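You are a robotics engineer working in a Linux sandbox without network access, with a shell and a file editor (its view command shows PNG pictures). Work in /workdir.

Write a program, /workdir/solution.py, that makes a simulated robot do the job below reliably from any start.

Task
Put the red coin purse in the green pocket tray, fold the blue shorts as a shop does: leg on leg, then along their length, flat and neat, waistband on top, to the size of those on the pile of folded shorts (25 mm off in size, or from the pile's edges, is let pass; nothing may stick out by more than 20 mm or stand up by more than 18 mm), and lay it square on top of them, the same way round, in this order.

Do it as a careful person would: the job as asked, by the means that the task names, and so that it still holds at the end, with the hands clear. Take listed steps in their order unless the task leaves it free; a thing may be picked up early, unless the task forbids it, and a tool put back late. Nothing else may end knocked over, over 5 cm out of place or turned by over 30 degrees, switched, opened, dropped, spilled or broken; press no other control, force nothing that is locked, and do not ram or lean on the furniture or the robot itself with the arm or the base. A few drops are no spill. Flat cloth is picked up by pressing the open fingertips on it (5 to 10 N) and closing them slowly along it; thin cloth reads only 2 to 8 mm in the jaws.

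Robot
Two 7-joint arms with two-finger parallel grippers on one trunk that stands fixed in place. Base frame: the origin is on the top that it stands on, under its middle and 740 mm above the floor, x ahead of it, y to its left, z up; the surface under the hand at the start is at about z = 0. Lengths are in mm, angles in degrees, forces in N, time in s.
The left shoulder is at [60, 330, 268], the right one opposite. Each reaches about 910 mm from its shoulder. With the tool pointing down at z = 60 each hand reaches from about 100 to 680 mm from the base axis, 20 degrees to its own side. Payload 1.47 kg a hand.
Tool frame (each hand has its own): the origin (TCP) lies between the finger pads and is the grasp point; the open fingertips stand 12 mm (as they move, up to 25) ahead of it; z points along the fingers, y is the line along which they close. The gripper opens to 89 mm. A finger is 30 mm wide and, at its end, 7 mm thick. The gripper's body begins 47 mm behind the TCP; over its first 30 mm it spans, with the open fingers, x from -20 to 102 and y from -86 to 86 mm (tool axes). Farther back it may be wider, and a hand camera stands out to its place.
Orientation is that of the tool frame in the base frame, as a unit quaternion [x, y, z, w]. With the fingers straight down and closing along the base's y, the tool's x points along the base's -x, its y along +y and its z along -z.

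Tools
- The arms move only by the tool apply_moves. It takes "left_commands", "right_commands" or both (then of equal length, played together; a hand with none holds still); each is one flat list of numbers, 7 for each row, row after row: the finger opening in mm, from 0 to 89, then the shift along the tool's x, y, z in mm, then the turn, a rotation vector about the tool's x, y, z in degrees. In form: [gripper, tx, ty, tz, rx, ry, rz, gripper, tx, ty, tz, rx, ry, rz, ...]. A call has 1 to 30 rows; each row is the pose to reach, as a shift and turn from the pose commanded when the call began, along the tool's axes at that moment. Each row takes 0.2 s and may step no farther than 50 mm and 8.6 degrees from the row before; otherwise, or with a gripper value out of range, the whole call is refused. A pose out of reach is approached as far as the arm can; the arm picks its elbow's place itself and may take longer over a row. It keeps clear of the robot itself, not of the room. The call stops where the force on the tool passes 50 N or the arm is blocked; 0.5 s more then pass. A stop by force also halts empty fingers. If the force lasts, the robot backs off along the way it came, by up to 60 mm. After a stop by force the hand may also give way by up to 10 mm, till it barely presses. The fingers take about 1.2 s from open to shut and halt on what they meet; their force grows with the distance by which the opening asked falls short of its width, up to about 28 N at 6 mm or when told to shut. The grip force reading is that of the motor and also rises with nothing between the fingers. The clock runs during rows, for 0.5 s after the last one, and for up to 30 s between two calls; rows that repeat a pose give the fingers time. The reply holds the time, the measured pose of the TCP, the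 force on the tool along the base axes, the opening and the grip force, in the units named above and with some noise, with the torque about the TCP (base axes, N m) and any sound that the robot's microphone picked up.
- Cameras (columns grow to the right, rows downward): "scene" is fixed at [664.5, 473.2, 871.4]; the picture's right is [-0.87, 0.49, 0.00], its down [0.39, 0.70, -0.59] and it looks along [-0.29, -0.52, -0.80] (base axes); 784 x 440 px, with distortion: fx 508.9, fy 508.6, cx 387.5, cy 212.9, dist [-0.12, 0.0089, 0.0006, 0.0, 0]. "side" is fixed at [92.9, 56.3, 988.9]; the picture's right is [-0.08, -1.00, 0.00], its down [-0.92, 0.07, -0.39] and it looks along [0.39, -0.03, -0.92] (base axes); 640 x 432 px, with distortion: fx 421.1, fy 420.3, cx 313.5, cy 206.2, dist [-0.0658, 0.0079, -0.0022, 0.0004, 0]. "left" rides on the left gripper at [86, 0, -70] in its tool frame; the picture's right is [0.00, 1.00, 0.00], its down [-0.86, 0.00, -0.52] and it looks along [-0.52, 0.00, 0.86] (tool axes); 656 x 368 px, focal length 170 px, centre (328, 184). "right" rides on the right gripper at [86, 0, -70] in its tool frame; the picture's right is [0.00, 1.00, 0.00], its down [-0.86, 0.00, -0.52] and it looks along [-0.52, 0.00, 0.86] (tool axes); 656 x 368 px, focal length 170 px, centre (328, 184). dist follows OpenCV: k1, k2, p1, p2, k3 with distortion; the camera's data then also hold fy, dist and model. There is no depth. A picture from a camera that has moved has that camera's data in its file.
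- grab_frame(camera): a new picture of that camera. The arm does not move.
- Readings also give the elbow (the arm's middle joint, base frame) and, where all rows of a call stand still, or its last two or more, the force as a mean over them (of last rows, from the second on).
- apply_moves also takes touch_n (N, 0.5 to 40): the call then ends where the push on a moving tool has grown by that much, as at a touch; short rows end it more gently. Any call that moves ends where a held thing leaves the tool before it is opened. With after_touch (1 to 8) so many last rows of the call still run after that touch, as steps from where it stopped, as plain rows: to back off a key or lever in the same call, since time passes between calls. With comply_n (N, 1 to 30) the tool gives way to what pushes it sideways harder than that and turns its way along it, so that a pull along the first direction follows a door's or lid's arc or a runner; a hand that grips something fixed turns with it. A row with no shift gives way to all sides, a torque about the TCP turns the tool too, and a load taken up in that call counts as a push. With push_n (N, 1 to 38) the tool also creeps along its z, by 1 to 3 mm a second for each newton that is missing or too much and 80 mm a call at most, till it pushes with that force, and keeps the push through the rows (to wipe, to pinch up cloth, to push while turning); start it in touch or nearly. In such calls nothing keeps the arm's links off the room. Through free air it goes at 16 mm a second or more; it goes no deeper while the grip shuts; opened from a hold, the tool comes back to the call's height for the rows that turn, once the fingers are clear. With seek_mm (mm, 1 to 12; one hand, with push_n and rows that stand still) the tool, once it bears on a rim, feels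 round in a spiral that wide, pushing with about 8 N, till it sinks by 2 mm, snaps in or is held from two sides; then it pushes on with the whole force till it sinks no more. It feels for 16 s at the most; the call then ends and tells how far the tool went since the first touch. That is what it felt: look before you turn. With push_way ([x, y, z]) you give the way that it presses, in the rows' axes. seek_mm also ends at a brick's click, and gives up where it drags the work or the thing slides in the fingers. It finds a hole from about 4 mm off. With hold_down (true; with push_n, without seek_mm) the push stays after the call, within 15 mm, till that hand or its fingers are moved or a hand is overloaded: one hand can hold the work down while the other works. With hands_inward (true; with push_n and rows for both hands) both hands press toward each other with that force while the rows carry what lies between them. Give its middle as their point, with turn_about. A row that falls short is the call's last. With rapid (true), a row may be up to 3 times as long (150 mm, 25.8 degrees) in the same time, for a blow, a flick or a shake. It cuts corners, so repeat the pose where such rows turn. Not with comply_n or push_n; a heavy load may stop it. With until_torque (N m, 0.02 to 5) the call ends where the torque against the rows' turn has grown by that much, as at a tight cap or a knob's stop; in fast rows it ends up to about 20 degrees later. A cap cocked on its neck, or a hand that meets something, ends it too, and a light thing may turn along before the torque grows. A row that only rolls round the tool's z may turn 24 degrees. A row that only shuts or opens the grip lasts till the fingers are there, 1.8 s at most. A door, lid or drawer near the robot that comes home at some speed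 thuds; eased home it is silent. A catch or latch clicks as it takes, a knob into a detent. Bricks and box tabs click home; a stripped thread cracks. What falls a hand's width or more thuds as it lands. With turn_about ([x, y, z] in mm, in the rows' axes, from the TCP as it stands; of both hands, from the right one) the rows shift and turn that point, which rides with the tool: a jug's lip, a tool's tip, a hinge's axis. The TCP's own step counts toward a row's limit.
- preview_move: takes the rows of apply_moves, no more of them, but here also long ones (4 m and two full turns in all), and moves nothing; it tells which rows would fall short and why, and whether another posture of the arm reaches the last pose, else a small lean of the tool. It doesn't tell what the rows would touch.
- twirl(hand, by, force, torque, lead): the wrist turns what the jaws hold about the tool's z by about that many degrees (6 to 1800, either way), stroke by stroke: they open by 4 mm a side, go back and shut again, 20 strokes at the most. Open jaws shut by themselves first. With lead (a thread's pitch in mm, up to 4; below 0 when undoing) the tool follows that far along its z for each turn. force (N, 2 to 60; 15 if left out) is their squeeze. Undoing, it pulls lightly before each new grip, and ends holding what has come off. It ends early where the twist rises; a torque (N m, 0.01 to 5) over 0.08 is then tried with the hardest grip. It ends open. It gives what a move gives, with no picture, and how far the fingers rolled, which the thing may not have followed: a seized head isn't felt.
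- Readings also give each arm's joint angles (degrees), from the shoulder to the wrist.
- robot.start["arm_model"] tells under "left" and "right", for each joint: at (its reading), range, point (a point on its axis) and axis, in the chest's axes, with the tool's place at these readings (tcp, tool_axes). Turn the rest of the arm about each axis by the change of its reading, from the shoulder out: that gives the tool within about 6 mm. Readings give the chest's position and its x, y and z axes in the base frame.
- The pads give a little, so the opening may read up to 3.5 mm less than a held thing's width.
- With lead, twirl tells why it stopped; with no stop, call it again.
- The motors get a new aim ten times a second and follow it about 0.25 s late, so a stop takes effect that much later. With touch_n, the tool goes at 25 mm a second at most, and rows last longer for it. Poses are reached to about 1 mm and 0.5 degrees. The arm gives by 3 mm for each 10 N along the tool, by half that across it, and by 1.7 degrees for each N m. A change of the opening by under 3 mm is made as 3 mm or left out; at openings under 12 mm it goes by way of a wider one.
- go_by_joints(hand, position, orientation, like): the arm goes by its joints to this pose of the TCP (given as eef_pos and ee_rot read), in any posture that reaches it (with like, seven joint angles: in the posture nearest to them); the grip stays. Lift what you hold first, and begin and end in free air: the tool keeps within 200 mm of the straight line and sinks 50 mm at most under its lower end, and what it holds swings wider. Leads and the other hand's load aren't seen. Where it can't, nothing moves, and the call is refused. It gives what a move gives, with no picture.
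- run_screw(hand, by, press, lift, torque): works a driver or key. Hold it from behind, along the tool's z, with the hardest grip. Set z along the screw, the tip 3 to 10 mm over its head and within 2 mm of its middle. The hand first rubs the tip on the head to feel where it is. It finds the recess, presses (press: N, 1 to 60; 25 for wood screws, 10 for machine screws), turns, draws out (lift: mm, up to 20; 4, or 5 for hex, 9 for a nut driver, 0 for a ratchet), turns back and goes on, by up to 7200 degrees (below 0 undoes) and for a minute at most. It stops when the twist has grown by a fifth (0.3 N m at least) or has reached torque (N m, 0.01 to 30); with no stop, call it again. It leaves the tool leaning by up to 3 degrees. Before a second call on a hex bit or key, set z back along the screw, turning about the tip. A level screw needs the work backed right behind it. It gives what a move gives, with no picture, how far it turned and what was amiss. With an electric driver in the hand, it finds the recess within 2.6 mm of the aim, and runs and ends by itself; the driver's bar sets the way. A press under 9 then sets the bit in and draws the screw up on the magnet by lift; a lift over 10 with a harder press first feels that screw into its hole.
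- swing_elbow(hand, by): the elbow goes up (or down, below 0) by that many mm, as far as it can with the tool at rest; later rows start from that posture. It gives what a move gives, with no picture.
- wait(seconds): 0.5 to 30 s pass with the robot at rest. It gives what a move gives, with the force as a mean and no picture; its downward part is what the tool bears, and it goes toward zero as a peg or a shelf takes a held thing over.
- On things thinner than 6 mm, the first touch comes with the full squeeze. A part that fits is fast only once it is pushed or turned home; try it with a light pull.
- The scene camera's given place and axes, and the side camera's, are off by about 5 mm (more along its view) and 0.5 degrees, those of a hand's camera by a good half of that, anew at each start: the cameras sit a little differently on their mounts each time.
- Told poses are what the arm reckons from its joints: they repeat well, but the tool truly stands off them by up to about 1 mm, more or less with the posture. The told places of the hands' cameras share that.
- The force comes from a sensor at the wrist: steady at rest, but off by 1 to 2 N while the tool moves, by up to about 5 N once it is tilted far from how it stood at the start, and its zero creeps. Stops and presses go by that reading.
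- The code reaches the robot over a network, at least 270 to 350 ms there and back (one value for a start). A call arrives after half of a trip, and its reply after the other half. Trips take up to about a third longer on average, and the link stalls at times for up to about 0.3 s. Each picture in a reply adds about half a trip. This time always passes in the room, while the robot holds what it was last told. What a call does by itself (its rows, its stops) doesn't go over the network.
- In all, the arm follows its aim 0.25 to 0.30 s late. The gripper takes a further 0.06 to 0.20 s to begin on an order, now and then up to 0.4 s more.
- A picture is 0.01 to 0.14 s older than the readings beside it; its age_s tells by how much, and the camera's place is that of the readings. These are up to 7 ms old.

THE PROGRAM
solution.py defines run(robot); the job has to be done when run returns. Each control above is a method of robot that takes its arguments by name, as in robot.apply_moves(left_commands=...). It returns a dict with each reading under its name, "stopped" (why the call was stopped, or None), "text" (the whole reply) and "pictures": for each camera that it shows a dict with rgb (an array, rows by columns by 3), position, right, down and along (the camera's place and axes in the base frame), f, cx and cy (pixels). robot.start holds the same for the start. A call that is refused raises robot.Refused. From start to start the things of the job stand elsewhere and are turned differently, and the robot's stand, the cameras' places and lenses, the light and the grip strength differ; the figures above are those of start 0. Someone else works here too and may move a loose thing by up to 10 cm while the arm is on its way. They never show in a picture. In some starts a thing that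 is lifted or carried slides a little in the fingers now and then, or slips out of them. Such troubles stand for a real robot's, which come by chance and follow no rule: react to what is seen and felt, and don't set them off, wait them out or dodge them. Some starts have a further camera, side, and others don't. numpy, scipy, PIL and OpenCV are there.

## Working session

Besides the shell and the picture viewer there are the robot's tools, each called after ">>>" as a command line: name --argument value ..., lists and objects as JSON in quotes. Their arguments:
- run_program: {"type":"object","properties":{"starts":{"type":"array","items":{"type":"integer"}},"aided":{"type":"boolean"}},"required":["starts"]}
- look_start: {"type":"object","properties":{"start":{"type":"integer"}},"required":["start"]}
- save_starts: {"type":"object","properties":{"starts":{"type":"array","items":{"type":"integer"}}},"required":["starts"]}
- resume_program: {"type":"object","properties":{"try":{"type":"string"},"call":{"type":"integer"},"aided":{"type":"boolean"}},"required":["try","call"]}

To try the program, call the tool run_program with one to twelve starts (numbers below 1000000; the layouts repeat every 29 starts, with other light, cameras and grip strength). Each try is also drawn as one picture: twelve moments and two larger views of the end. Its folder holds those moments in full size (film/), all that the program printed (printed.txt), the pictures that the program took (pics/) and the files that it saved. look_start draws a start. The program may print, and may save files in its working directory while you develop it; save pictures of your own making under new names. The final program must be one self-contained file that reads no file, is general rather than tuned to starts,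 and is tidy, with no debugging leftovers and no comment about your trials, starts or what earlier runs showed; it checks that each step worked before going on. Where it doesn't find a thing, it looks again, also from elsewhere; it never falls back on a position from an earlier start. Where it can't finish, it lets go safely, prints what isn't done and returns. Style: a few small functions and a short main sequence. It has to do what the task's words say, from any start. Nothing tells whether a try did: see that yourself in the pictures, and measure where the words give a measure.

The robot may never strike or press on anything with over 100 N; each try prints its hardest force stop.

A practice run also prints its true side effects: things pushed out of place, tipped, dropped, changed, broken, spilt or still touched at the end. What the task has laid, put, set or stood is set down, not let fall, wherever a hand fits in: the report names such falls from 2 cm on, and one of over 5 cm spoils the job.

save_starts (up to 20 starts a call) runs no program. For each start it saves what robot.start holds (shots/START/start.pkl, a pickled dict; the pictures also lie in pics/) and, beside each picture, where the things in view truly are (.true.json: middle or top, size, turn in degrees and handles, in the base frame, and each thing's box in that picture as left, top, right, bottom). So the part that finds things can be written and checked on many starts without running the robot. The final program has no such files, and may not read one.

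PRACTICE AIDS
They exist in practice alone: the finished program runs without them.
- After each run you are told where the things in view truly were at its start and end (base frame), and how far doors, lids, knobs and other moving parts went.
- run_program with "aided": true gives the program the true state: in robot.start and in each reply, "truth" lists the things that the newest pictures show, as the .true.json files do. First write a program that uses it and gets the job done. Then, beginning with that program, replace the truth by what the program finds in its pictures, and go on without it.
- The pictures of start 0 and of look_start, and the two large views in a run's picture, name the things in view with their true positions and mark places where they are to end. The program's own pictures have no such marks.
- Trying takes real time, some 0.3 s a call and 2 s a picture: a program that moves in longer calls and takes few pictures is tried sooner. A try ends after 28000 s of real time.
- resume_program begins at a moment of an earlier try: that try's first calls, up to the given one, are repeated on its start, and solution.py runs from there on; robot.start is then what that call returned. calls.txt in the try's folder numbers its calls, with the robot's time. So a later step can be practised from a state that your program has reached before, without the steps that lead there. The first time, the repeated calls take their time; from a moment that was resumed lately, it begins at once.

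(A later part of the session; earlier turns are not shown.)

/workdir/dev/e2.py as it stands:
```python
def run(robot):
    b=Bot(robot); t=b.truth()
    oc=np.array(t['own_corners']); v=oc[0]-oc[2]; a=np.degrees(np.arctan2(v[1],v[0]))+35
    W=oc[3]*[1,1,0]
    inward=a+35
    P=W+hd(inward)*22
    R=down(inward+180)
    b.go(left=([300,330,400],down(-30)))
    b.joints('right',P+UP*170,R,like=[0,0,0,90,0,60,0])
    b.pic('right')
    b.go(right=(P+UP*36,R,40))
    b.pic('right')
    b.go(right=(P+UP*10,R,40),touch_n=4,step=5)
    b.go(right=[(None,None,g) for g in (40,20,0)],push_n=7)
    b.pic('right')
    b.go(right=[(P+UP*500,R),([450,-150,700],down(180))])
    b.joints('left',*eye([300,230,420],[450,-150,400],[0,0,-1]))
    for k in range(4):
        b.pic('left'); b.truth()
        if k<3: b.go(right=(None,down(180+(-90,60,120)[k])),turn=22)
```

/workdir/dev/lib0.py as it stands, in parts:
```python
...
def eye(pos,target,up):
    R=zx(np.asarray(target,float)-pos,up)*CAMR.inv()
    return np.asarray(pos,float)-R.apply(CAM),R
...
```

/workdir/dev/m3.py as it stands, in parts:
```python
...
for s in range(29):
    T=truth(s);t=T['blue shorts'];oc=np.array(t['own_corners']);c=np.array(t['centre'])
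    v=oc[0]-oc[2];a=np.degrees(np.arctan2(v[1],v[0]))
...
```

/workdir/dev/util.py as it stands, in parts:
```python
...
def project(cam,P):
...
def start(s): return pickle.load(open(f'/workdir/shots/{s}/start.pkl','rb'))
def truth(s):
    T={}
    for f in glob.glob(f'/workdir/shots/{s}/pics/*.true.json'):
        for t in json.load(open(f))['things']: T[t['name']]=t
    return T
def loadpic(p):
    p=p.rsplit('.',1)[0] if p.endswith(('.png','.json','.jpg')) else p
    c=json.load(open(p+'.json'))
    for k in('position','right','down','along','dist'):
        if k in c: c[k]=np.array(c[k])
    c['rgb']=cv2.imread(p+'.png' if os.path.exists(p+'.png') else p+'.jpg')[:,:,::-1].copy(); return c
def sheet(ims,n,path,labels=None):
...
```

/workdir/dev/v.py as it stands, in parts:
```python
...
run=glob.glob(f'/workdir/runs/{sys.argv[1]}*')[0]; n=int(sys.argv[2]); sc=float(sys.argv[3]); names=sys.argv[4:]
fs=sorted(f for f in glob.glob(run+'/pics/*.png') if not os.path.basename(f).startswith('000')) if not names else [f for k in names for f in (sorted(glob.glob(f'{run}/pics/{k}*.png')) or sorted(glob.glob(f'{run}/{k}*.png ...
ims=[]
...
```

View /workdir/dev/a.png

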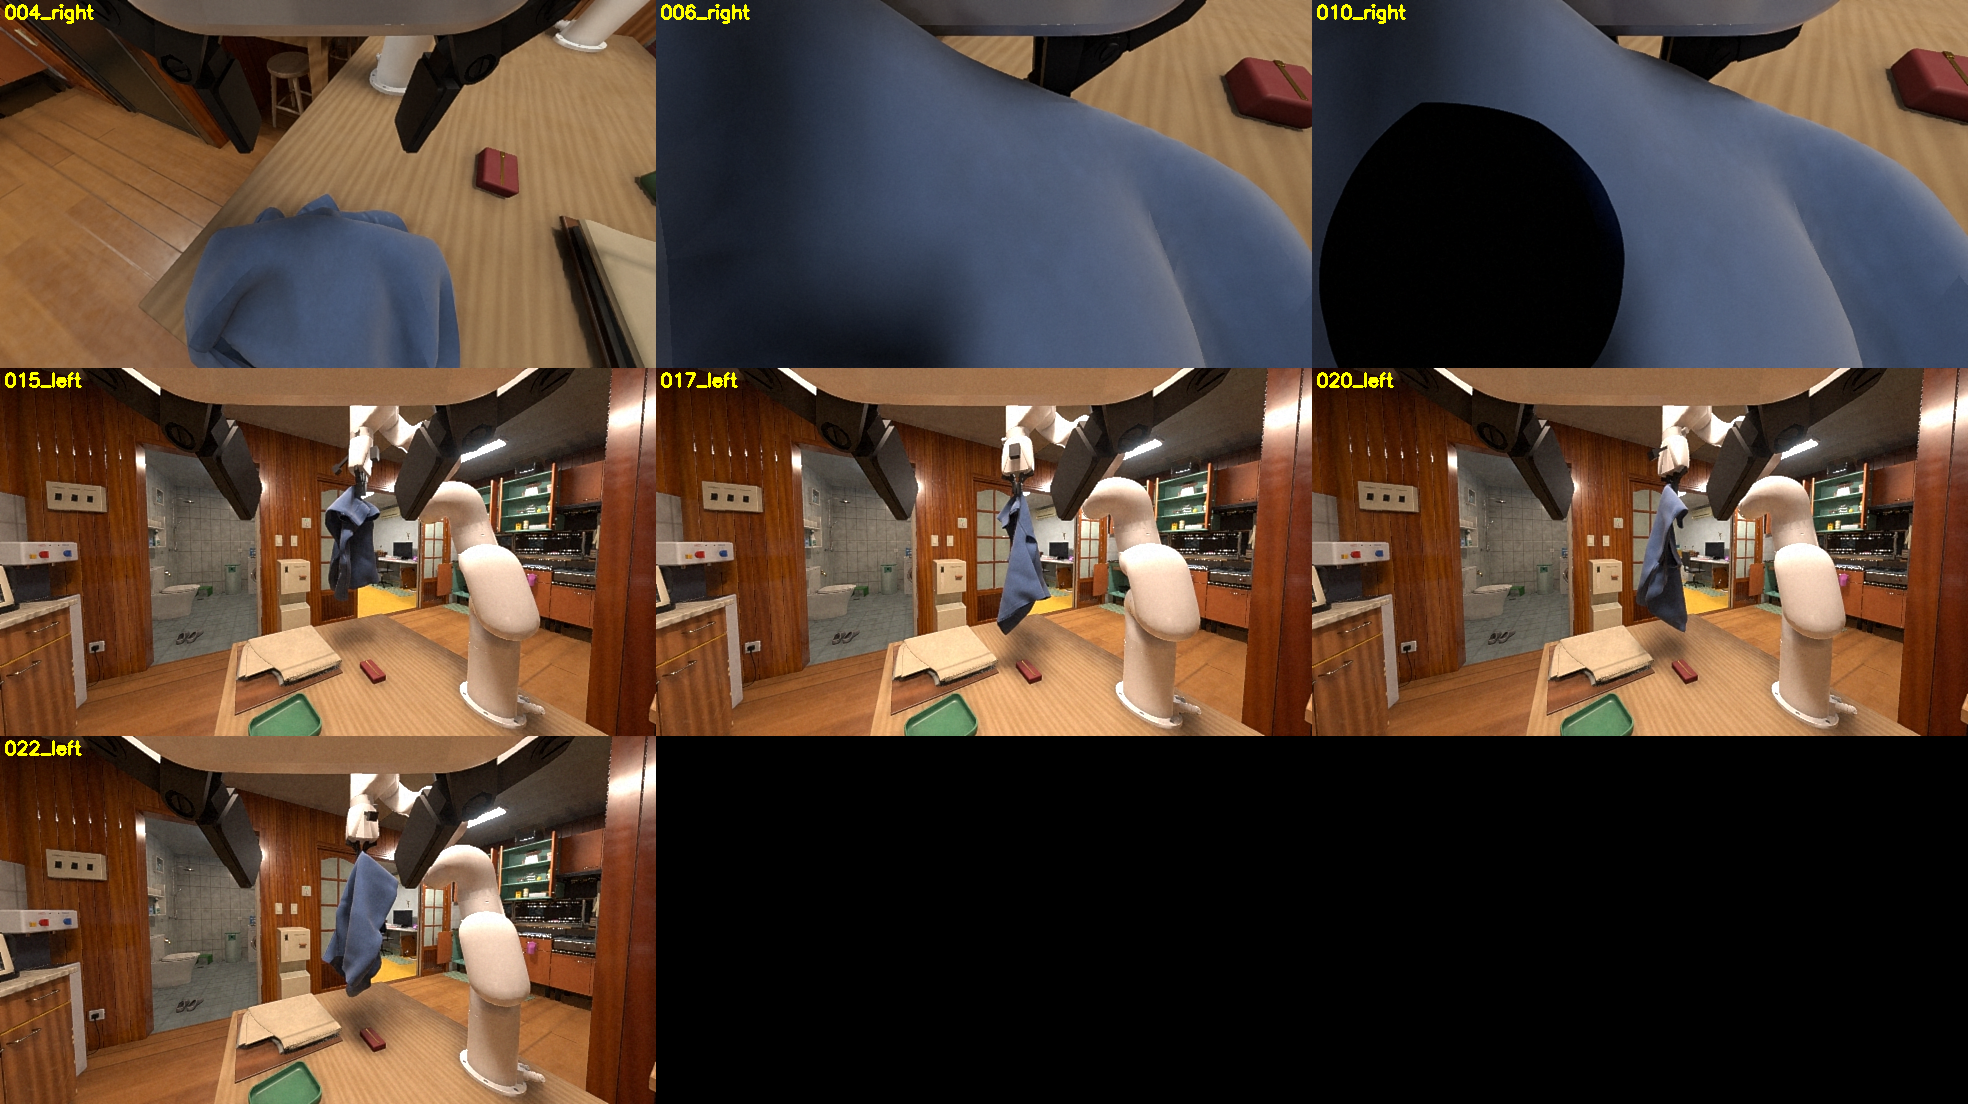

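```bash
cd /workdir/dev; cat > m4.py <<'E'
from util import *
t=truth(0)['blue shorts']; P=np.array(t['own_corners']+[t['neck']])
ims=[]
for f,box in(('003_right',(230,90,440,280)),('006_right',(230,90,460,280))):
    c=loadpic(f'../runs/003_start0/pics/{f}.png'); k=4
    im=cv2.resize(c['rgb'][box[1]:box[3],box[0]:box[2],::-1],None,fx=k,fy=k,interpolation=cv2.INTER_CUBIC)
    im=np.clip(im*1.4,0,255).astype(np.uint8)[::-1,::-1].copy()
    for n,(u,v) in zip(['H0','H1','W2','W3','C'],project(c,P)):
        p=(int((box[2]-u-.5)*k),int((box[3]-v-.5)*k)); cv2.circle(im,p,4,(0,0,255),-1); cv2.putText(im,n,p,0,.6,(0,255,255),1)
    ims.append(im)
sheet(ims,2,'a.png')
E
python3 m4.py
cat > kin.py <<'E'
import numpy as np
from scipy.spatial.transform import Rotation as Rot
def rodr(a,t):
    K=np.array([[0,-a[2],a[1]],[a[2],0,-a[0]],[-a[1],a[0],0]]); return np.eye(3)+np.sin(t)*K+(1-np.cos(t))*K@K
class Arm:
    def __init__(s,m,chest=(0,0,268)):
        s.at=np.array(m['at']); s.rng=np.array(m['range']); s.pt=np.array(m['point'])+chest
        s.ax=np.array(m['axis']); s.ax/=np.linalg.norm(s.ax,axis=1)[:,None]
        s.tcp=np.array(m['tcp'])+chest; s.R=Rot.from_matrix(np.array(m['tool_axes']).T).as_matrix()
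    def fk(s,q):
        R=np.eye(3); t=np.zeros(3); P=[];A=[]
        for p,a,d in zip(s.pt,s.ax,np.radians(q-s.at)):
            P.append(R@p+t); A.append(R@a); Q=rodr(a,d); t=t+R@(p-Q@p); R=R@Q
        return R@s.tcp+t,R@s.R,np.array(P),np.array(A)
E
python3 -c "
from util import *
from kin import *
np.set_printoptions(precision=1,suppress=True)
for h in('left','right'):
    A=Arm(start(0)['arm_model'][h]); print(*A.fk(np.zeros(7)),sep='\n')
    for s in (9,16,27): d=start(s); print(A.fk(np.array(d[h+'_joint angles']))[0],d[h+'_eef_pos'],d[h+'_joint angles'])
"
```

```text
[ -41.   330.  1150.3]
[[-1.  0.  0.]
 [-0. -1. -0.]
 [ 0. -0.  1.]]
[[  60.   330.   268. ]
 [  60.   330.   268. ]
 [  60.   330.   561.1]
 [ 112.5  330.   561. ]
 [  35.1  330.   903.5]
 [  35.1  330.   903.5]
 [ -40.9  330.  1000.5]]
[[ 0.  0. -1.]
 [-0.  1.  0.]
 [ 0.  0. -1.]
 [-0.  1. -0.]
 [ 0.  0. -1.]
 [-0.  1. -0.]
 [-0.  0. -1.]]
[462.7  -2.9 339.5] [462.6, -2.9, 339.8] [29.3, 9.2, 11.5, 87.6, -1.8, 83.5, -139.1]
[374.3 519.  326.9] [374.4, 518.9, 326.9] [-55.9, -23.5, 20.1, 122.1, 8.0, 80.2, 141.3]
[388.9 -50.3 285.3] [388.9, -50.2, 285.5] [43.7, 4.8, 5.7, 101.8, -0.5, 73.5, -130.4]
[ -41.2 -330.  1150.3]
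[[-1. -0. -0.]
 [ 0. -1.  0.]
 [-0.  0.  1.]]
[[  60.  -330.   268. ]
 [  60.  -330.   268. ]
 [  60.  -330.   561. ]
 [ 112.5 -330.   561. ]
 [  34.9 -330.   903.5]
 [  34.9 -330.   903.5]
 [ -41.2 -330.  1000.5]]
[[ 0.  0.  1.]
 [-0.  1.  0.]
 [-0. -0.  1.]
 [-0.  1. -0.]
 [-0. -0.  1.]
 [-0.  1. -0.]
 [-0.  0.  1.]]
[ 186.2 -710.3  358.7] [186.6, -710.0, 358.3] [-69.4, -14.9, -1.9, 111.0, -0.5, 83.8, 108.8]
[461.9  23.1 312.4] [462.2, 22.7, 312.5] [33.1, 11.3, 9.3, 89.3, -1.8, 79.6, -137.5]
[ 186.7 -710.3  288.9] [186.0, -710.1, 288.2] [-70.1, -15.1, -1.3, 122.6, -0.4, 72.4, 108.7]
```

View /workdir/dev/a.png

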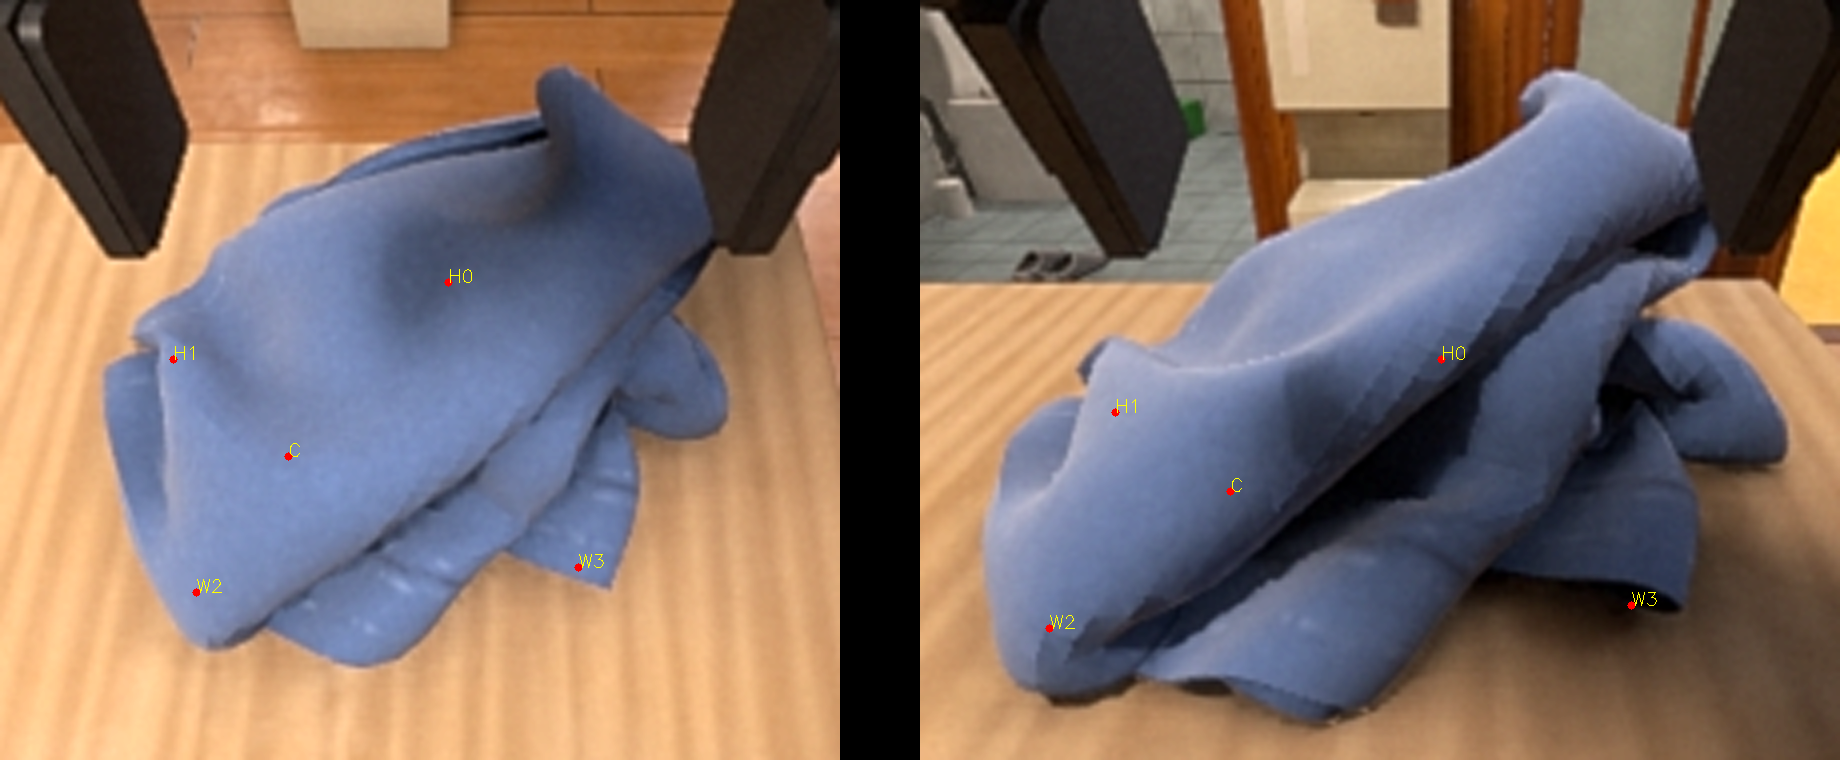

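```bash
cd /workdir; cat > dev/lib0.py <<'E'
import numpy as np, cv2, time, json
from scipy.spatial.transform import Rotation as Rot
HANDS=('left','right'); OTHER={'left':'right','right':'left'}; SIDE={'left':1,'right':-1}
SH={'left':np.array([60.,330,268]),'right':np.array([60.,-330,268])}
def log(*a):
    with open('log.txt','a') as f: print(*a,file=f)
def unit(v):
    v=np.asarray(v,float); return v/np.linalg.norm(v)
def hd(a): return np.array([np.cos(np.radians(a)),np.sin(np.radians(a)),0.])
def ang(v): return float(np.degrees(np.arctan2(v[1],v[0])))
def wrap(a): return (a+180)%360-180
def V(*a): return np.array(a,float)
UP=np.array([0,0,1.])
def zx(z,x):
    z=unit(z); y=unit(np.cross(z,x)); return Rot.from_matrix(np.column_stack([np.cross(y,z),y,z]))
def tool(yaw=0,tilt=0,roll=0):
    """fingers lean from straight down by tilt toward heading yaw; camera on the far / upper side"""
    t=np.radians(tilt)
    return zx(hd(yaw)*np.sin(t)-UP*np.cos(t),hd(yaw)*np.cos(t)+UP*np.sin(t))*Rot.from_euler('z',roll,degrees=True)
def RZ(a): return Rot.from_euler('z',a,degrees=True)
CAM=np.array([86.,0,-70]); CAMR=Rot.from_rotvec([0,-np.arcsin(0.517),0])
def eye(pos,target,up=UP):
    R=zx(np.asarray(target,float)-pos,up)*CAMR.inv()
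    return np.asarray(pos,float)-R.apply(CAM),R
def rodr(a,t):
    K=np.array([[0,-a[2],a[1]],[a[2],0,-a[0]],[-a[1],a[0],0]]); return np.eye(3)+np.sin(t)*K+(1-np.cos(t))*K@K
class Arm:
    def __init__(s,h):
        g=-SIDE[h]; s.h=h
        s.rng=np.array([[-175.0,175],[-116,118],[-175,175],[-3,181],[-175,175],[-95,178],[-175,175]])
        s.pt=SH[h]+np.array([[0,0,0],[0,0,0],[0,0,293],[52.5,0,293],[-25,0,635.5],[-25,0,635.5],[-101,0,732.5]])
        s.ax=np.array([[0,0,g],[0,1,0]]*3+[[0,0,g]],float); s.tcp=SH[h]+[-101,0,882.3]; s.R=np.diag([-1.,-1,1])
    def fk(s,q):
        R=np.eye(3); t=np.zeros(3); P=[];A=[]
        for p,a,d in zip(s.pt,s.ax,np.radians(q)):
            P.append(R@p+t); A.append(R@a); Q=rodr(a,d); t=t+R@(p-Q@p); R=R@Q
        return R@s.tcp+t,R@s.R,np.array(P),np.array(A)
    def ik(s,p,R,q=None,n=60):
        if q is None: q=[-SIDE[s.h]*ang(p-SH[s.h]),-10,0,100,0,50,0]
        q=np.array(q,float); M=R.as_matrix(); w=np.array([1,1,.5,1,1,1,2.])
        for i in range(n):
            x,Q,P,A=s.fk(q); e=np.r_[(p-x)/300,Rot.from_matrix(M@Q.T).as_rotvec()]; err=np.linalg.norm(e)
            if err<2e-3: break
            J=np.vstack([np.cross(A,x-P).T/300,A.T])*w
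            d=w*(J.T@np.linalg.solve(J@J.T+1e-3*np.eye(6),e*min(1,.4/err)))
            q=np.clip(q+np.degrees(d)*min(1,.5/np.abs(d).max()),*s.rng.T)
        return q,err
class Bot:
    def __init__(s,robot):
        s.r=robot; s.last=robot.start; s.arm={h:Arm(h) for h in HANDS}; s.T=robot.start.get('truth',[]); s.np=0
        s.grip={h:(0 if s.last[h+'_opening']<25 and s.last[h+'_gripper_force']>3 else min(89,s.last[h+'_opening'])) for h in HANDS}; s.t0=time.time()
    def pose(s,h): return np.array(s.last[h+'_eef_pos'],float),Rot.from_quat(s.last[h+'_ee_rot'])
    def note(s,tag='',hs=HANDS):
        L=s.last; I=lambda v:' '.join('%.0f'%x for x in v)
        log(f"[{time.time()-s.t0:.0f}s t={L['time']}] {tag} {(L['stopped'] or '')[:90]}",*[f"{h[0].upper()}({I(L[h+'_eef_pos'])}) o={L[h+'_opening']} F={L[h+'_ft_force']} q({I(L[h+'_joint angles'])})" for h in hs])
    def thing(s,n):
        for t in s.T:
            if t['name']==n: return t
    def corners(s):
        t=s.thing('blue shorts'); return np.array(t['own_corners']+[t['neck']])
    def go(s,left=None,right=None,step=45,turn=8,tag='',**kw):
        ways={h:(w if isinstance(w,list) else [w]) for h,w in zip(HANDS,(left,right)) if w is not None}
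        n=max(len(w) for w in ways.values())
        cur={h:(*s.pose(h),s.grip[h]) for h in ways}; path={h:[] for h in ways}
        for i in range(n):
            nxt={}
            for h,w in ways.items():
                e=tuple(w[min(i,len(w)-1)])+(None,None)
                nxt[h]=(cur[h][0] if e[0] is None else np.array(e[0],float),cur[h][1] if e[1] is None else e[1],cur[h][2] if e[2] is None else e[2])
            k=max(1,*[int(np.ceil(max(np.linalg.norm(nxt[h][0]-cur[h][0])/step,np.degrees((cur[h][1].inv()*nxt[h][1]).magnitude())/turn)-1e-6)) for h in ways])
            for h in ways:
                rv=(cur[h][1].inv()*nxt[h][1]).as_rotvec()
                for j in range(1,k+1):
                    f=j/k; path[h].append((cur[h][0]+f*(nxt[h][0]-cur[h][0]),cur[h][1]*Rot.from_rotvec(rv*f),cur[h][2]+f*(nxt[h][2]-cur[h][2])))
            cur=nxt
        N=len(next(iter(path.values())))
        for a in range(0,N,30):
            args={}
            for h in ways:
                p0,R0=s.pose(h); rows=[]
                for p,R,g in path[h][a:a+30]:
                    rows+=[float(np.clip(g,0,89)),*R0.inv().apply(p-p0),*(R0.inv()*R).as_rotvec(degrees=True)]
                args[h+'_commands']=[round(float(v),3) for v in rows]; s.grip[h]=rows[-7]
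            s.last=s.r.apply_moves(**args,**kw)
            s.note(tag,list(ways))
            off=max(np.linalg.norm(s.pose(h)[0]-path[h][min(a+30,N)-1][0]) for h in ways)
            if s.last['stopped'] or off>5:
                if not s.last['stopped'] and 'push_n' not in kw: log('   off',round(off,1),[l for l in s.last['text'].split('\n') if not l.startswith(('left_','right_','chest','time')) and 'allow a turn' not in l])
                break
        return s.last
    def do(s,h,w,**kw): return s.go(**{h:w},**kw)
    def joints(s,h,p,R,like=None):
        if like is None:
            like,err=s.arm[h].ik(np.array(p,float),R)
            if err>.01: log('   ik err',err)
        s.last=s.r.go_by_joints(hand=h,position=[float(v) for v in p],orientation=[float(v) for v in R.as_quat()],like=[float(v) for v in like]); s.note('joints',[h])
    def wait(s,t): s.last=s.r.wait(seconds=t)
    def pic(s,c,tag=''):
        r=s.r.grab_frame(camera=c)
        if r.get('truth'):
            names={t['name'] for t in r['truth']}; s.T=[t for t in s.T if t['name'] not in names]+r['truth']
        t=s.thing('blue shorts')
        with open('piclog.txt','a') as f: print(json.dumps({'cam':c,'tag':tag,'truth':t,**{k:s.last[k] for h in HANDS for k in(h+'_eef_pos',h+'_ee_rot',h+'_opening')}}),file=f)
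        if t: log('   pic',c,tag,s.corners().astype(int).tolist(),t['top_z'],t['lies_open'])
        return r['pictures'][c]
E
cd dev; python3 - <<'E'
from util import *
keys={}
for s in range(29): keys[s]=[int(v) for v in truth(s)['blue shorts']['centre'][:2]]
open('lib0.py','a').write("KEYS=%r\ndef layout(b):\n    c=b.thing('blue shorts')['centre']\n    return min(KEYS,key=lambda k:np.hypot(KEYS[k][0]-c[0],KEYS[k][1]-c[1]))\n"%keys)
E
python3 - <<'E'
from lib0 import *
np.set_printoptions(precision=0,suppress=True)
L,R=Arm('left'),Arm('right')
H=V(450,-100,0)
for z,t in((760,60),(780,75),(800,90),(900,90)):
  for yaw in(-30,30,90,120): print('hold',z,t,yaw,*R.ik(H+UP*z,tool(yaw,t)))
for a in(-130,-100,-75,-48,-20,10):
    p,Q=eye(H-hd(a)*330+UP*600,H+UP*470); print('view',a,p,*L.ik(p,Q))
for z in(100,200,400):
  for a in(-130,-90,-48,0,30): print('grab',z,a,*L.ik(H-hd(a)*100+UP*z,tool(a,80)))
E
```

```text
hold 760 60 -30 [  34.   24.   76.   34. -119.  128.   50.] 0.10747553580338615
hold 760 60 30 [ 31. -18.   0.  74.  -1.  64.   1.] 0.00022374594328264353
hold 760 60 90 [ 24.  23. -70.  31. 115. 125. -50.] 0.08414224183953507
hold 760 60 120 [ 16.  35. -65.  35. 158. 154. -36.] 0.5134068882613401
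hold 780 75 -30 [ 48.   7.  20.  50. -84. 104.  59.] 5.153740275249382e-05
hold 780 75 30 [ 30. -26.   0.  91.  -1.  40.   1.] 0.00034630599837529193
hold 780 75 90 [ 14.   6. -20.  52.  82. 102. -59.] 3.5441868458119216e-05
hold 780 75 120 [ 25.  35. -72.  44. 159. 145. -41.] 0.2889343613864861
hold 800 90 -30 [ 40.  -2.  23.  69. -90.  93.  67.] 9.636597694077212e-06
hold 800 90 30 [ 30. -29.   0. 102.  -1.  17.   1.] 2.3200688553755497e-05
hold 800 90 90 [ 22.  -3. -23.  70.  89.  91. -67.] 8.613636761573212e-06
hold 800 90 120 [ -5.  48. -63.  -2. 175. 112. -37.] 0.07947448359252636
hold 900 90 -30 [  68.   35.   83.    0. -175.   95.   28.] 0.13157418895216672
hold 900 90 30 [ 30. -16.   0.  71.  -1.  35.   1.] 0.0014428716476922354
hold 900 90 90 [ -3.  34. -84.   4. 175.  95. -29.] 0.11603353584708251
hold 900 90 120 [ 20.  33. -59.  40. 162. 131. -29.] 0.4645184538489852
view -130 [609.  89. 527.] [ 16.  58. -46.  43. 149. 143. -73.] 0.11892876251677754
view -100 [493. 143. 527.] [  17.    2.  -27.  109.   93.  113. -109.] 0.00017531676208997003
view -75 [386. 138. 527.] [  51.  -57.  -33.  147.   82.   44. -107.] 0.0006370122618293019
view -48 [285.  83. 527.] [ 49. -66.  -1. 173.   1. -26.  -1.] 3.827744224711357e-05
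view -20 [218. -16. 527.] [ 46. -55.  33. 146. -82.  46. 107.] 0.000728966231284433
view 10 [ 207. -143.  527.] [ 83.  12.  24.  98. -96. 119. 106.] 0.0005203711536994584
grab 100 -130 [  23.   60.  -14.   73.   74.  108. -140.] 0.000296182199267774
grab 100 -90 [  40.   30.  -26.  132.  107.   86. -157.] 5.4471748662090895e-06
grab 100 -48 [ 48.  50.  -1. 149.  -0. -95.   0.] 0.07418316573939583
grab 100 0 [  60.   33.   23.  126. -100.   88.  155.] 0.00036025845526880905
grab 100 30 [ 72.  55.  15.  82. -76. 105. 142.] 0.0001242818047203211
grab 200 -130 [  23.   49.  -14.   77.   74.  111. -133.] 0.0009638846148969624
grab 200 -90 [  41.   12.  -26.  136.  100.   77. -145.] 0.00194019759650253
grab 200 -48 [ 48.  24.  -1. 159.  -1. -83.   0.] 1.360262309089247e-05
grab 200 0 [ 59.  16.  24. 129. -94.  83. 144.] 0.0006373941179916409
grab 200 30 [ 72.  44.  15.  85. -75. 107. 135.] 0.0005221868023758818
grab 400 -130 [  21.   37.  -14.   67.   79.  118. -111.] 0.0017924104683850939
grab 400 -90 [  42.  -12.  -23.  129.   85.   66. -116.] 4.565413926882318e-06
grab 400 -48 [ 49. -24.  -1. 159.  -0. -35.  -0.] 1.0628796092110826e-05
grab 400 0 [ 59.  -6.  22. 123. -83.  76. 116.] 6.355179739295456e-06
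grab 400 30 [ 73.  31.  15.  77. -79. 114. 113.] 0.0006595098975166938
```

```bash
cd /workdir; cat > dev/e3.py <<'E'
def pinch(b,h,P,R,opening=50,above=120):
    """P: where the lowest edge of the fingertips meets the surface"""
    x=R.apply([1,0,0]); T=P-R.apply([-15*np.sign(x[2])*(abs(x[2])>.05),0,24])
    b.do(h,[(T+UP*above,R,opening),(T+UP*14,R)])
    b.do(h,(T-UP*15,R),touch_n=4,step=5)
    b.do(h,[(None,None,g) for g in (opening,opening/2,0)],push_n=7)
def run(robot):
    b=Bot(robot); s=layout(b)
    oc=b.corners(); v=oc[0]-oc[2]; a=ang(v)+35
    W=oc[3]*[1,1,0]
    H=V(450,-100,0)
    if s in(5,3,4):
        P=W+RZ(a).apply([-5,-9,0])+hd(a+30)*{5:22,3:28,4:16}[s]; R=tool(a+30,35)
        b.joints('right',P+UP*170,R)
        pinch(b,'right',P,R)
    else:
        P=W+RZ(a).apply({14:[90,0,0],6:[60,110,0],7:[70,-45,0]}[s]); R=tool(ang(P-SH['right']),20)
        b.joints('right',P+UP*200,R)
        pinch(b,'right',P+UP*10,R,above=160)
    b.pic('right')
    b.joints('left',*eye(H-hd(-100)*330+UP*600,H+UP*470))
    b.go(right=[(P+UP*400,R),(H+UP*780,tool(30,75))])
    for k in(-100,-60,-20):
        b.go(left=eye(H-hd(k)*330+UP*600,H+UP*470))
        b.pic('left')
    b.go(right=(None,tool(-30,75))); b.wait(1); b.pic('left')
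E
cat dev/lib0.py dev/e3.py > solution.py
```

```text
(no output)
```

>>> run_program --starts '[5,3,4,14,6,7]' --aided true

```text
start 5: the program ran to its end; ended at 32 s after 16 calls; force stops 0; side effects: din shorts is still touched; picture: runs/005_start5/film.png
truly, at the start (base frame, mm): red coin purse middle [447.0, 10.0, 10.0], turned -150.0 degrees; din dish top [370.0, 157.0, 4.0], turned -170.0 degrees; blue shorts middle [639.0, -218.0, 34.0], its own corners (two of the hem, then the upper outer ends) [[682.0, -237.0, 1.0], [698.0, -108.0, 1.0], [595.0, -89.0, 5.0], [542.0, -229.0, 2.0]], the middle of its top edge [634.0, -140.0, 1.0], 18% lying open; green pocket tray middle [370.0, 157.0, 11.0], turned -170.0 degrees; folded beige shorts middle [619.0, 233.0, 30.0], turned 90.0 degrees; folded grey shorts middle [638.0, 247.0, 14.0], turned 88.0 degrees; linen board middle [621.0, 237.0, 3.0], turned 89.0 degrees
truly, at the end (base frame, mm): red coin purse middle [447.0, 10.0, 10.0], turned -150.0 degrees; din dish top [370.0, 157.0, 4.0], turned -170.0 degrees; blue shorts middle [494.0, -125.0, 591.0], its own corners (two of the hem, then the upper outer ends) [[462.0, -128.0, 338.0], [552.0, -109.0, 361.0], [439.0, -59.0, 681.0], [436.0, -90.0, 740.0]], the middle of its top edge [466.0, -93.0, 670.0], 10% lying open

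start 3: the program ran to its end; ended at 34 s after 16 calls; force stops 0; side effects: din shorts is still touched; picture: runs/005_start3/film.png
truly, at the start (base frame, mm): red coin purse middle [383.0, -444.0, 10.0], turned 132.0 degrees; din dish top [454.0, -200.0, 4.0], turned 131.0 degrees; blue shorts middle [416.0, -709.0, 34.0], its own corners (two of the hem, then the upper outer ends) [[444.0, -746.0, 1.0], [520.0, -640.0, 1.0], [440.0, -575.0, 5.0], [325.0, -671.0, 2.0]], the middle of its top edge [448.0, -638.0, 1.0], 18% lying open; green pocket tray middle [454.0, -200.0, 11.0], turned 131.0 degrees; folded beige shorts middle [655.0, -358.0, 30.0], turned 43.0 degrees; folded grey shorts middle [677.0, -365.0, 14.0], turned 41.0 degrees; linen board middle [660.0, -357.0, 3.0], turned 42.0 degrees
truly, at the end (base frame, mm): red coin purse middle [383.0, -444.0, 10.0], turned 132.0 degrees; din dish top [454.0, -200.0, 4.0], turned 131.0 degrees; blue shorts middle [479.0, -134.0, 617.0], its own corners (two of the hem, then the upper outer ends) [[485.0, -109.0, 324.0], [511.0, -206.0, 405.0], [534.0, -53.0, 703.0], [467.0, -99.0, 748.0]], the middle of its top edge [562.0, -90.0, 737.0], 11% lying open

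start 4: the program ran to its end; ended at 34 s after 16 calls; force stops 0; side effects: din shorts is still touched; picture: runs/005_start4/film.png
truly, at the start (base frame, mm): red coin purse middle [362.0, -324.0, 10.0], turned 133.0 degrees; din dish top [521.0, -79.0, 4.0], turned 148.0 degrees; blue shorts middle [415.0, -639.0, 34.0], its own corners (two of the hem, then the upper outer ends) [[443.0, -676.0, 1.0], [520.0, -571.0, 1.0], [440.0, -505.0, 5.0], [324.0, -600.0, 2.0]], the middle of its top edge [448.0, -568.0, 1.0], 18% lying open; green pocket tray middle [521.0, -79.0, 11.0], turned 148.0 degrees; folded beige shorts middle [664.0, -282.0, 30.0], turned 49.0 degrees; folded grey shorts middle [685.0, -285.0, 14.0], turned 47.0 degrees; linen board middle [669.0, -280.0, 3.0], turned 48.0 degrees
truly, at the end (base frame, mm): red coin purse middle [362.0, -324.0, 10.0], turned 133.0 degrees; din dish top [521.0, -79.0, 4.0], turned 148.0 degrees; blue shorts middle [480.0, -123.0, 466.0], its own corners (two of the hem, then the upper outer ends) [[395.0, -70.0, 339.0], [534.0, -203.0, 143.0], [533.0, -2.0, 458.0], [469.0, -111.0, 761.0]], the middle of its top edge [491.0, -35.0, 594.0], 12% lying open

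start 14: the program ran to its end; ended at 30 s after 16 calls; force stops 0; side effects: din shorts is still touched; picture: runs/005_start14/film.png
truly, at the start (base frame, mm): red coin purse middle [485.0, -38.0, 10.0], turned -164.0 degrees; din dish top [382.0, 175.0, 4.0], turned 180.0 degrees; blue shorts middle [681.0, -211.0, 34.0], its own corners (two of the hem, then the upper outer ends) [[727.0, -218.0, 1.0], [709.0, -89.0, 1.0], [605.0, -97.0, 5.0], [589.0, -246.0, 2.0]], the middle of its top edge [655.0, -137.0, 1.0], 18% lying open; green pocket tray middle [382.0, 175.0, 11.0], turned 180.0 degrees; folded beige shorts middle [617.0, 209.0, 30.0], turned 91.0 degrees; folded grey shorts middle [635.0, 224.0, 14.0], turned 88.0 degrees; linen board middle [619.0, 213.0, 3.0], turned 90.0 degrees
truly, at the end (base frame, mm): red coin purse middle [485.0, -38.0, 10.0], turned -164.0 degrees; din dish top [382.0, 175.0, 4.0], turned 180.0 degrees; blue shorts middle [490.0, -127.0, 609.0], its own corners (two of the hem, then the upper outer ends) [[531.0, -175.0, 407.0], [562.0, -95.0, 543.0], [529.0, -97.0, 539.0], [423.0, -152.0, 424.0]], the middle of its top edge [484.0, -79.0, 525.0], 11% lying open

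start 6: the program ran to its end; ended at 34 s after 16 calls; force stops 0; side effects: din shorts is still touched; picture: runs/005_start6/film.png
truly, at the start (base frame, mm): red coin purse middle [308.0, -361.0, 10.0], turned 161.0 degrees; din dish top [374.0, -154.0, 4.0], turned 164.0 degrees; blue shorts middle [297.0, -616.0, 34.0], its own corners (two of the hem, then the upper outer ends) [[309.0, -661.0, 1.0], [420.0, -594.0, 1.0], [371.0, -502.0, 5.0], [228.0, -547.0, 2.0]], the middle of its top edge [355.0, -563.0, 1.0], 18% lying open; folded beige shorts middle [582.0, -308.0, 30.0], turned 47.0 degrees; folded grey shorts middle [605.0, -311.0, 14.0], turned 44.0 degrees; green pocket tray middle [374.0, -154.0, 11.0], turned 164.0 degrees; linen board middle [586.0, -307.0, 3.0], turned 46.0 degrees
truly, at the end (base frame, mm): red coin purse middle [308.0, -361.0, 10.0], turned 161.0 degrees; din dish top [374.0, -154.0, 4.0], turned 164.0 degrees; blue shorts middle [473.0, -117.0, 465.0], its own corners (two of the hem, then the upper outer ends) [[503.0, -196.0, 228.0], [563.0, -96.0, 660.0], [376.0, -62.0, 410.0], [427.0, -104.0, 249.0]], the middle of its top edge [508.0, -81.0, 298.0], 12% lying open

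start 7: the program ran to its end; ended at 35 s after 16 calls; force stops 0; side effects: din shorts is still touched; picture: runs/005_start7/film.png
truly, at the start (base frame, mm): red coin purse middle [340.0, -341.0, 10.0], turned 115.0 degrees; din dish top [422.0, -88.0, 4.0], turned 152.0 degrees; blue shorts middle [347.0, -622.0, 34.0], its own corners (two of the hem, then the upper outer ends) [[373.0, -660.0, 1.0], [454.0, -559.0, 1.0], [377.0, -489.0, 5.0], [258.0, -581.0, 2.0]], the middle of its top edge [383.0, -552.0, 1.0], 18% lying open; green pocket tray middle [422.0, -88.0, 11.0], turned 152.0 degrees; folded beige shorts middle [586.0, -278.0, 30.0], turned 45.0 degrees; folded grey shorts middle [609.0, -282.0, 14.0], turned 42.0 degrees; linen board middle [591.0, -276.0, 3.0], turned 44.0 degrees
truly, at the end (base frame, mm): red coin purse middle [340.0, -341.0, 10.0], turned 115.0 degrees; din dish top [422.0, -88.0, 4.0], turned 152.0 degrees; blue shorts middle [486.0, -110.0, 479.0], its own corners (two of the hem, then the upper outer ends) [[478.0, -180.0, 656.0], [544.0, -67.0, 186.0], [437.0, -112.0, 245.0], [422.0, -157.0, 482.0]], the middle of its top edge [436.0, -21.0, 392.0], 10% lying open
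```

```bash
cd /workdir/dev; cat > w.py <<'E'
#!/usr/bin/env python3
# w.py run ncols size starts(comma or all) picidx(slice or comma or tag)  -> crops round the cloth with the true corners
import sys
from util import *
def pics(run):
    fs=sorted(f for f in glob.glob(run+'/pics/*.png') if not os.path.basename(f).startswith('000'))
    L=[json.loads(l) for l in open(run+'/piclog.txt')]
    return list(zip(fs[len(fs)-len(L):],L))
def crop(f,l,size,mark=True):
    c=loadpic(f); im=c['rgb'][:,:,::-1]; t=l['truth']; Hh,Ww=size
    if t:
        P=np.array(t['own_corners']+[t['neck']]); uv=project(c,np.array(list(P)+t['corners']+[t['centre']])); cen=np.array(t['centre'])
    else: uv=np.array([[0,0],[im.shape[1],im.shape[0]]]); cen=c['position']+c['along']*300
    d=project(c,cen+[3,0,10])-project(c,cen); a=np.degrees(np.arctan2(d[1],d[0]))+90
    a=round(a/90)*90
    q=np.clip(uv,0,[im.shape[1],im.shape[0]]); mid=(q.min(0)+q.max(0))/2; ext=np.ptp(q,axis=0)*1.1+40
    if a%180: ext=ext[::-1]
    M=cv2.getRotationMatrix2D(tuple(map(float,mid)),a,min(Ww/ext[0],Hh/ext[1])); M[:,2]+=np.array([Ww,Hh])/2-mid
    o=cv2.warpAffine(np.ascontiguousarray(im),M,(Ww,Hh),flags=cv2.INTER_CUBIC)
    o=(255*(o/255.)**.75).astype(np.uint8)
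    if t and mark:
        for n,p in zip(['H0','H1','W2','W3','C'],uv@M[:,:2].T+M[:,2]):
            if abs(p).max()<5000: p=tuple(int(v) for v in p); cv2.circle(o,p,2,(0,0,255),-1); cv2.putText(o,n,(p[0]+4,p[1]),0,.4,(0,255,0),1)
    return o
if __name__=='__main__':
    n=int(sys.argv[2]); size=tuple(map(int,sys.argv[3].split('x')))[::-1]; ims=[];lab=[]
    runs=sorted(glob.glob(f'/workdir/runs/{sys.argv[1]}_*')) if sys.argv[4]=='all' else [glob.glob(f'/workdir/runs/{sys.argv[1]}_start{s}')[0] for s in sys.argv[4].split(',')]
    for run in runs:
        P=pics(run); k=sys.argv[5]
        idx=range(len(P))[slice(*[int(v) if v else None for v in k.split(':')])] if ':' in k else [i for v in k.split(',') for i in([int(v)%len(P)] if v.lstrip('-').isdigit() else [j for j in range(len(P)) if P[j][1]['tag']==v])]
        for i in idx: ims.append(crop(*P[i],size)); lab.append(run.split('start')[1]+':'+str(i)+' '+P[i][1]['tag'])
    sheet(ims,n,'/workdir/dev/a.png',lab)
E
cat ../runs/005_start5/log.txt; python3 w.py 005 8 240x560 5,3,4,14,6,7 1:
```

```text
[3s t=4.3] joints  R(556 -233 170) o=88.8 F=[0.3, 0.2, -0.1] q(8 -2 -1 146 -30 2 31)
[7s t=6.5]   R(554 -233 43) o=50.0 F=[0.2, 0.4, 0.3] q(-8 21 14 127 -133 5 130)
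[18s t=8.3]  stopped in row 5 (right hand): the force on the tool changed by as much as was asked; the  R(554 -232 30) o=50.0 F=[0.0, 0.5, 2.5] q(-10 24 16 127 -136 7 132)
[39s t=11.0]   R(558 -234 31) o=5.7 F=[0.4, -0.7, 7.3] q(-10 24 16 127 -135 7 131)
   pic right  [[682, -237, 1], [687, -100, 1], [577, -105, 5], [545, -215, 7], [627, -146, 1]] 113.0 0.17
[70s t=14.6] joints  L(494 143 527) o=88.8 F=[0.1, -0.8, 0.3] q(23 3 -33 108 94 113 -109)
[119s t=19.8]   R(451 -104 777) o=4.0 F=[0.6, 0.1, -2.2] q(28 -27 1 92 3 40 -1)
   off 5.1 []
[127s t=20.9]   L(492 142 527) o=88.8 F=[0.0, -0.7, -0.2] q(23 2 -33 109 93 113 -109)
   pic left  [[487, -113, 342], [529, -35, 367], [412, -89, 680], [432, -108, 739], [455, -82, 671]] 786.0 0.1
[151s t=23.5]   L(327 114 528) o=88.8 F=[0.1, -0.4, -0.1] q(14 -69 5 159 108 44 -99)
   pic left  [[492, -109, 342], [528, -26, 368], [412, -90, 680], [432, -108, 738], [455, -82, 671]] 786.0 0.1
[173s t=26.3]   L(218 -15 526) o=88.8 F=[0.2, -0.6, 0.0] q(8 -58 68 129 119 -37 -69)
   pic left  [[485, -102, 342], [518, -19, 369], [411, -90, 681], [432, -108, 739], [454, -81, 672]] 786.0 0.1
[199s t=29.3]   R(451 -105 777) o=3.6 F=[0.6, 0.1, -2.3] q(-55 -16 92 55 -52 88 55)
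   pic left  [[459, -136, 338], [548, -121, 360], [441, -59, 680], [436, -90, 740], [466, -94, 669]] 784.0 0.1
```

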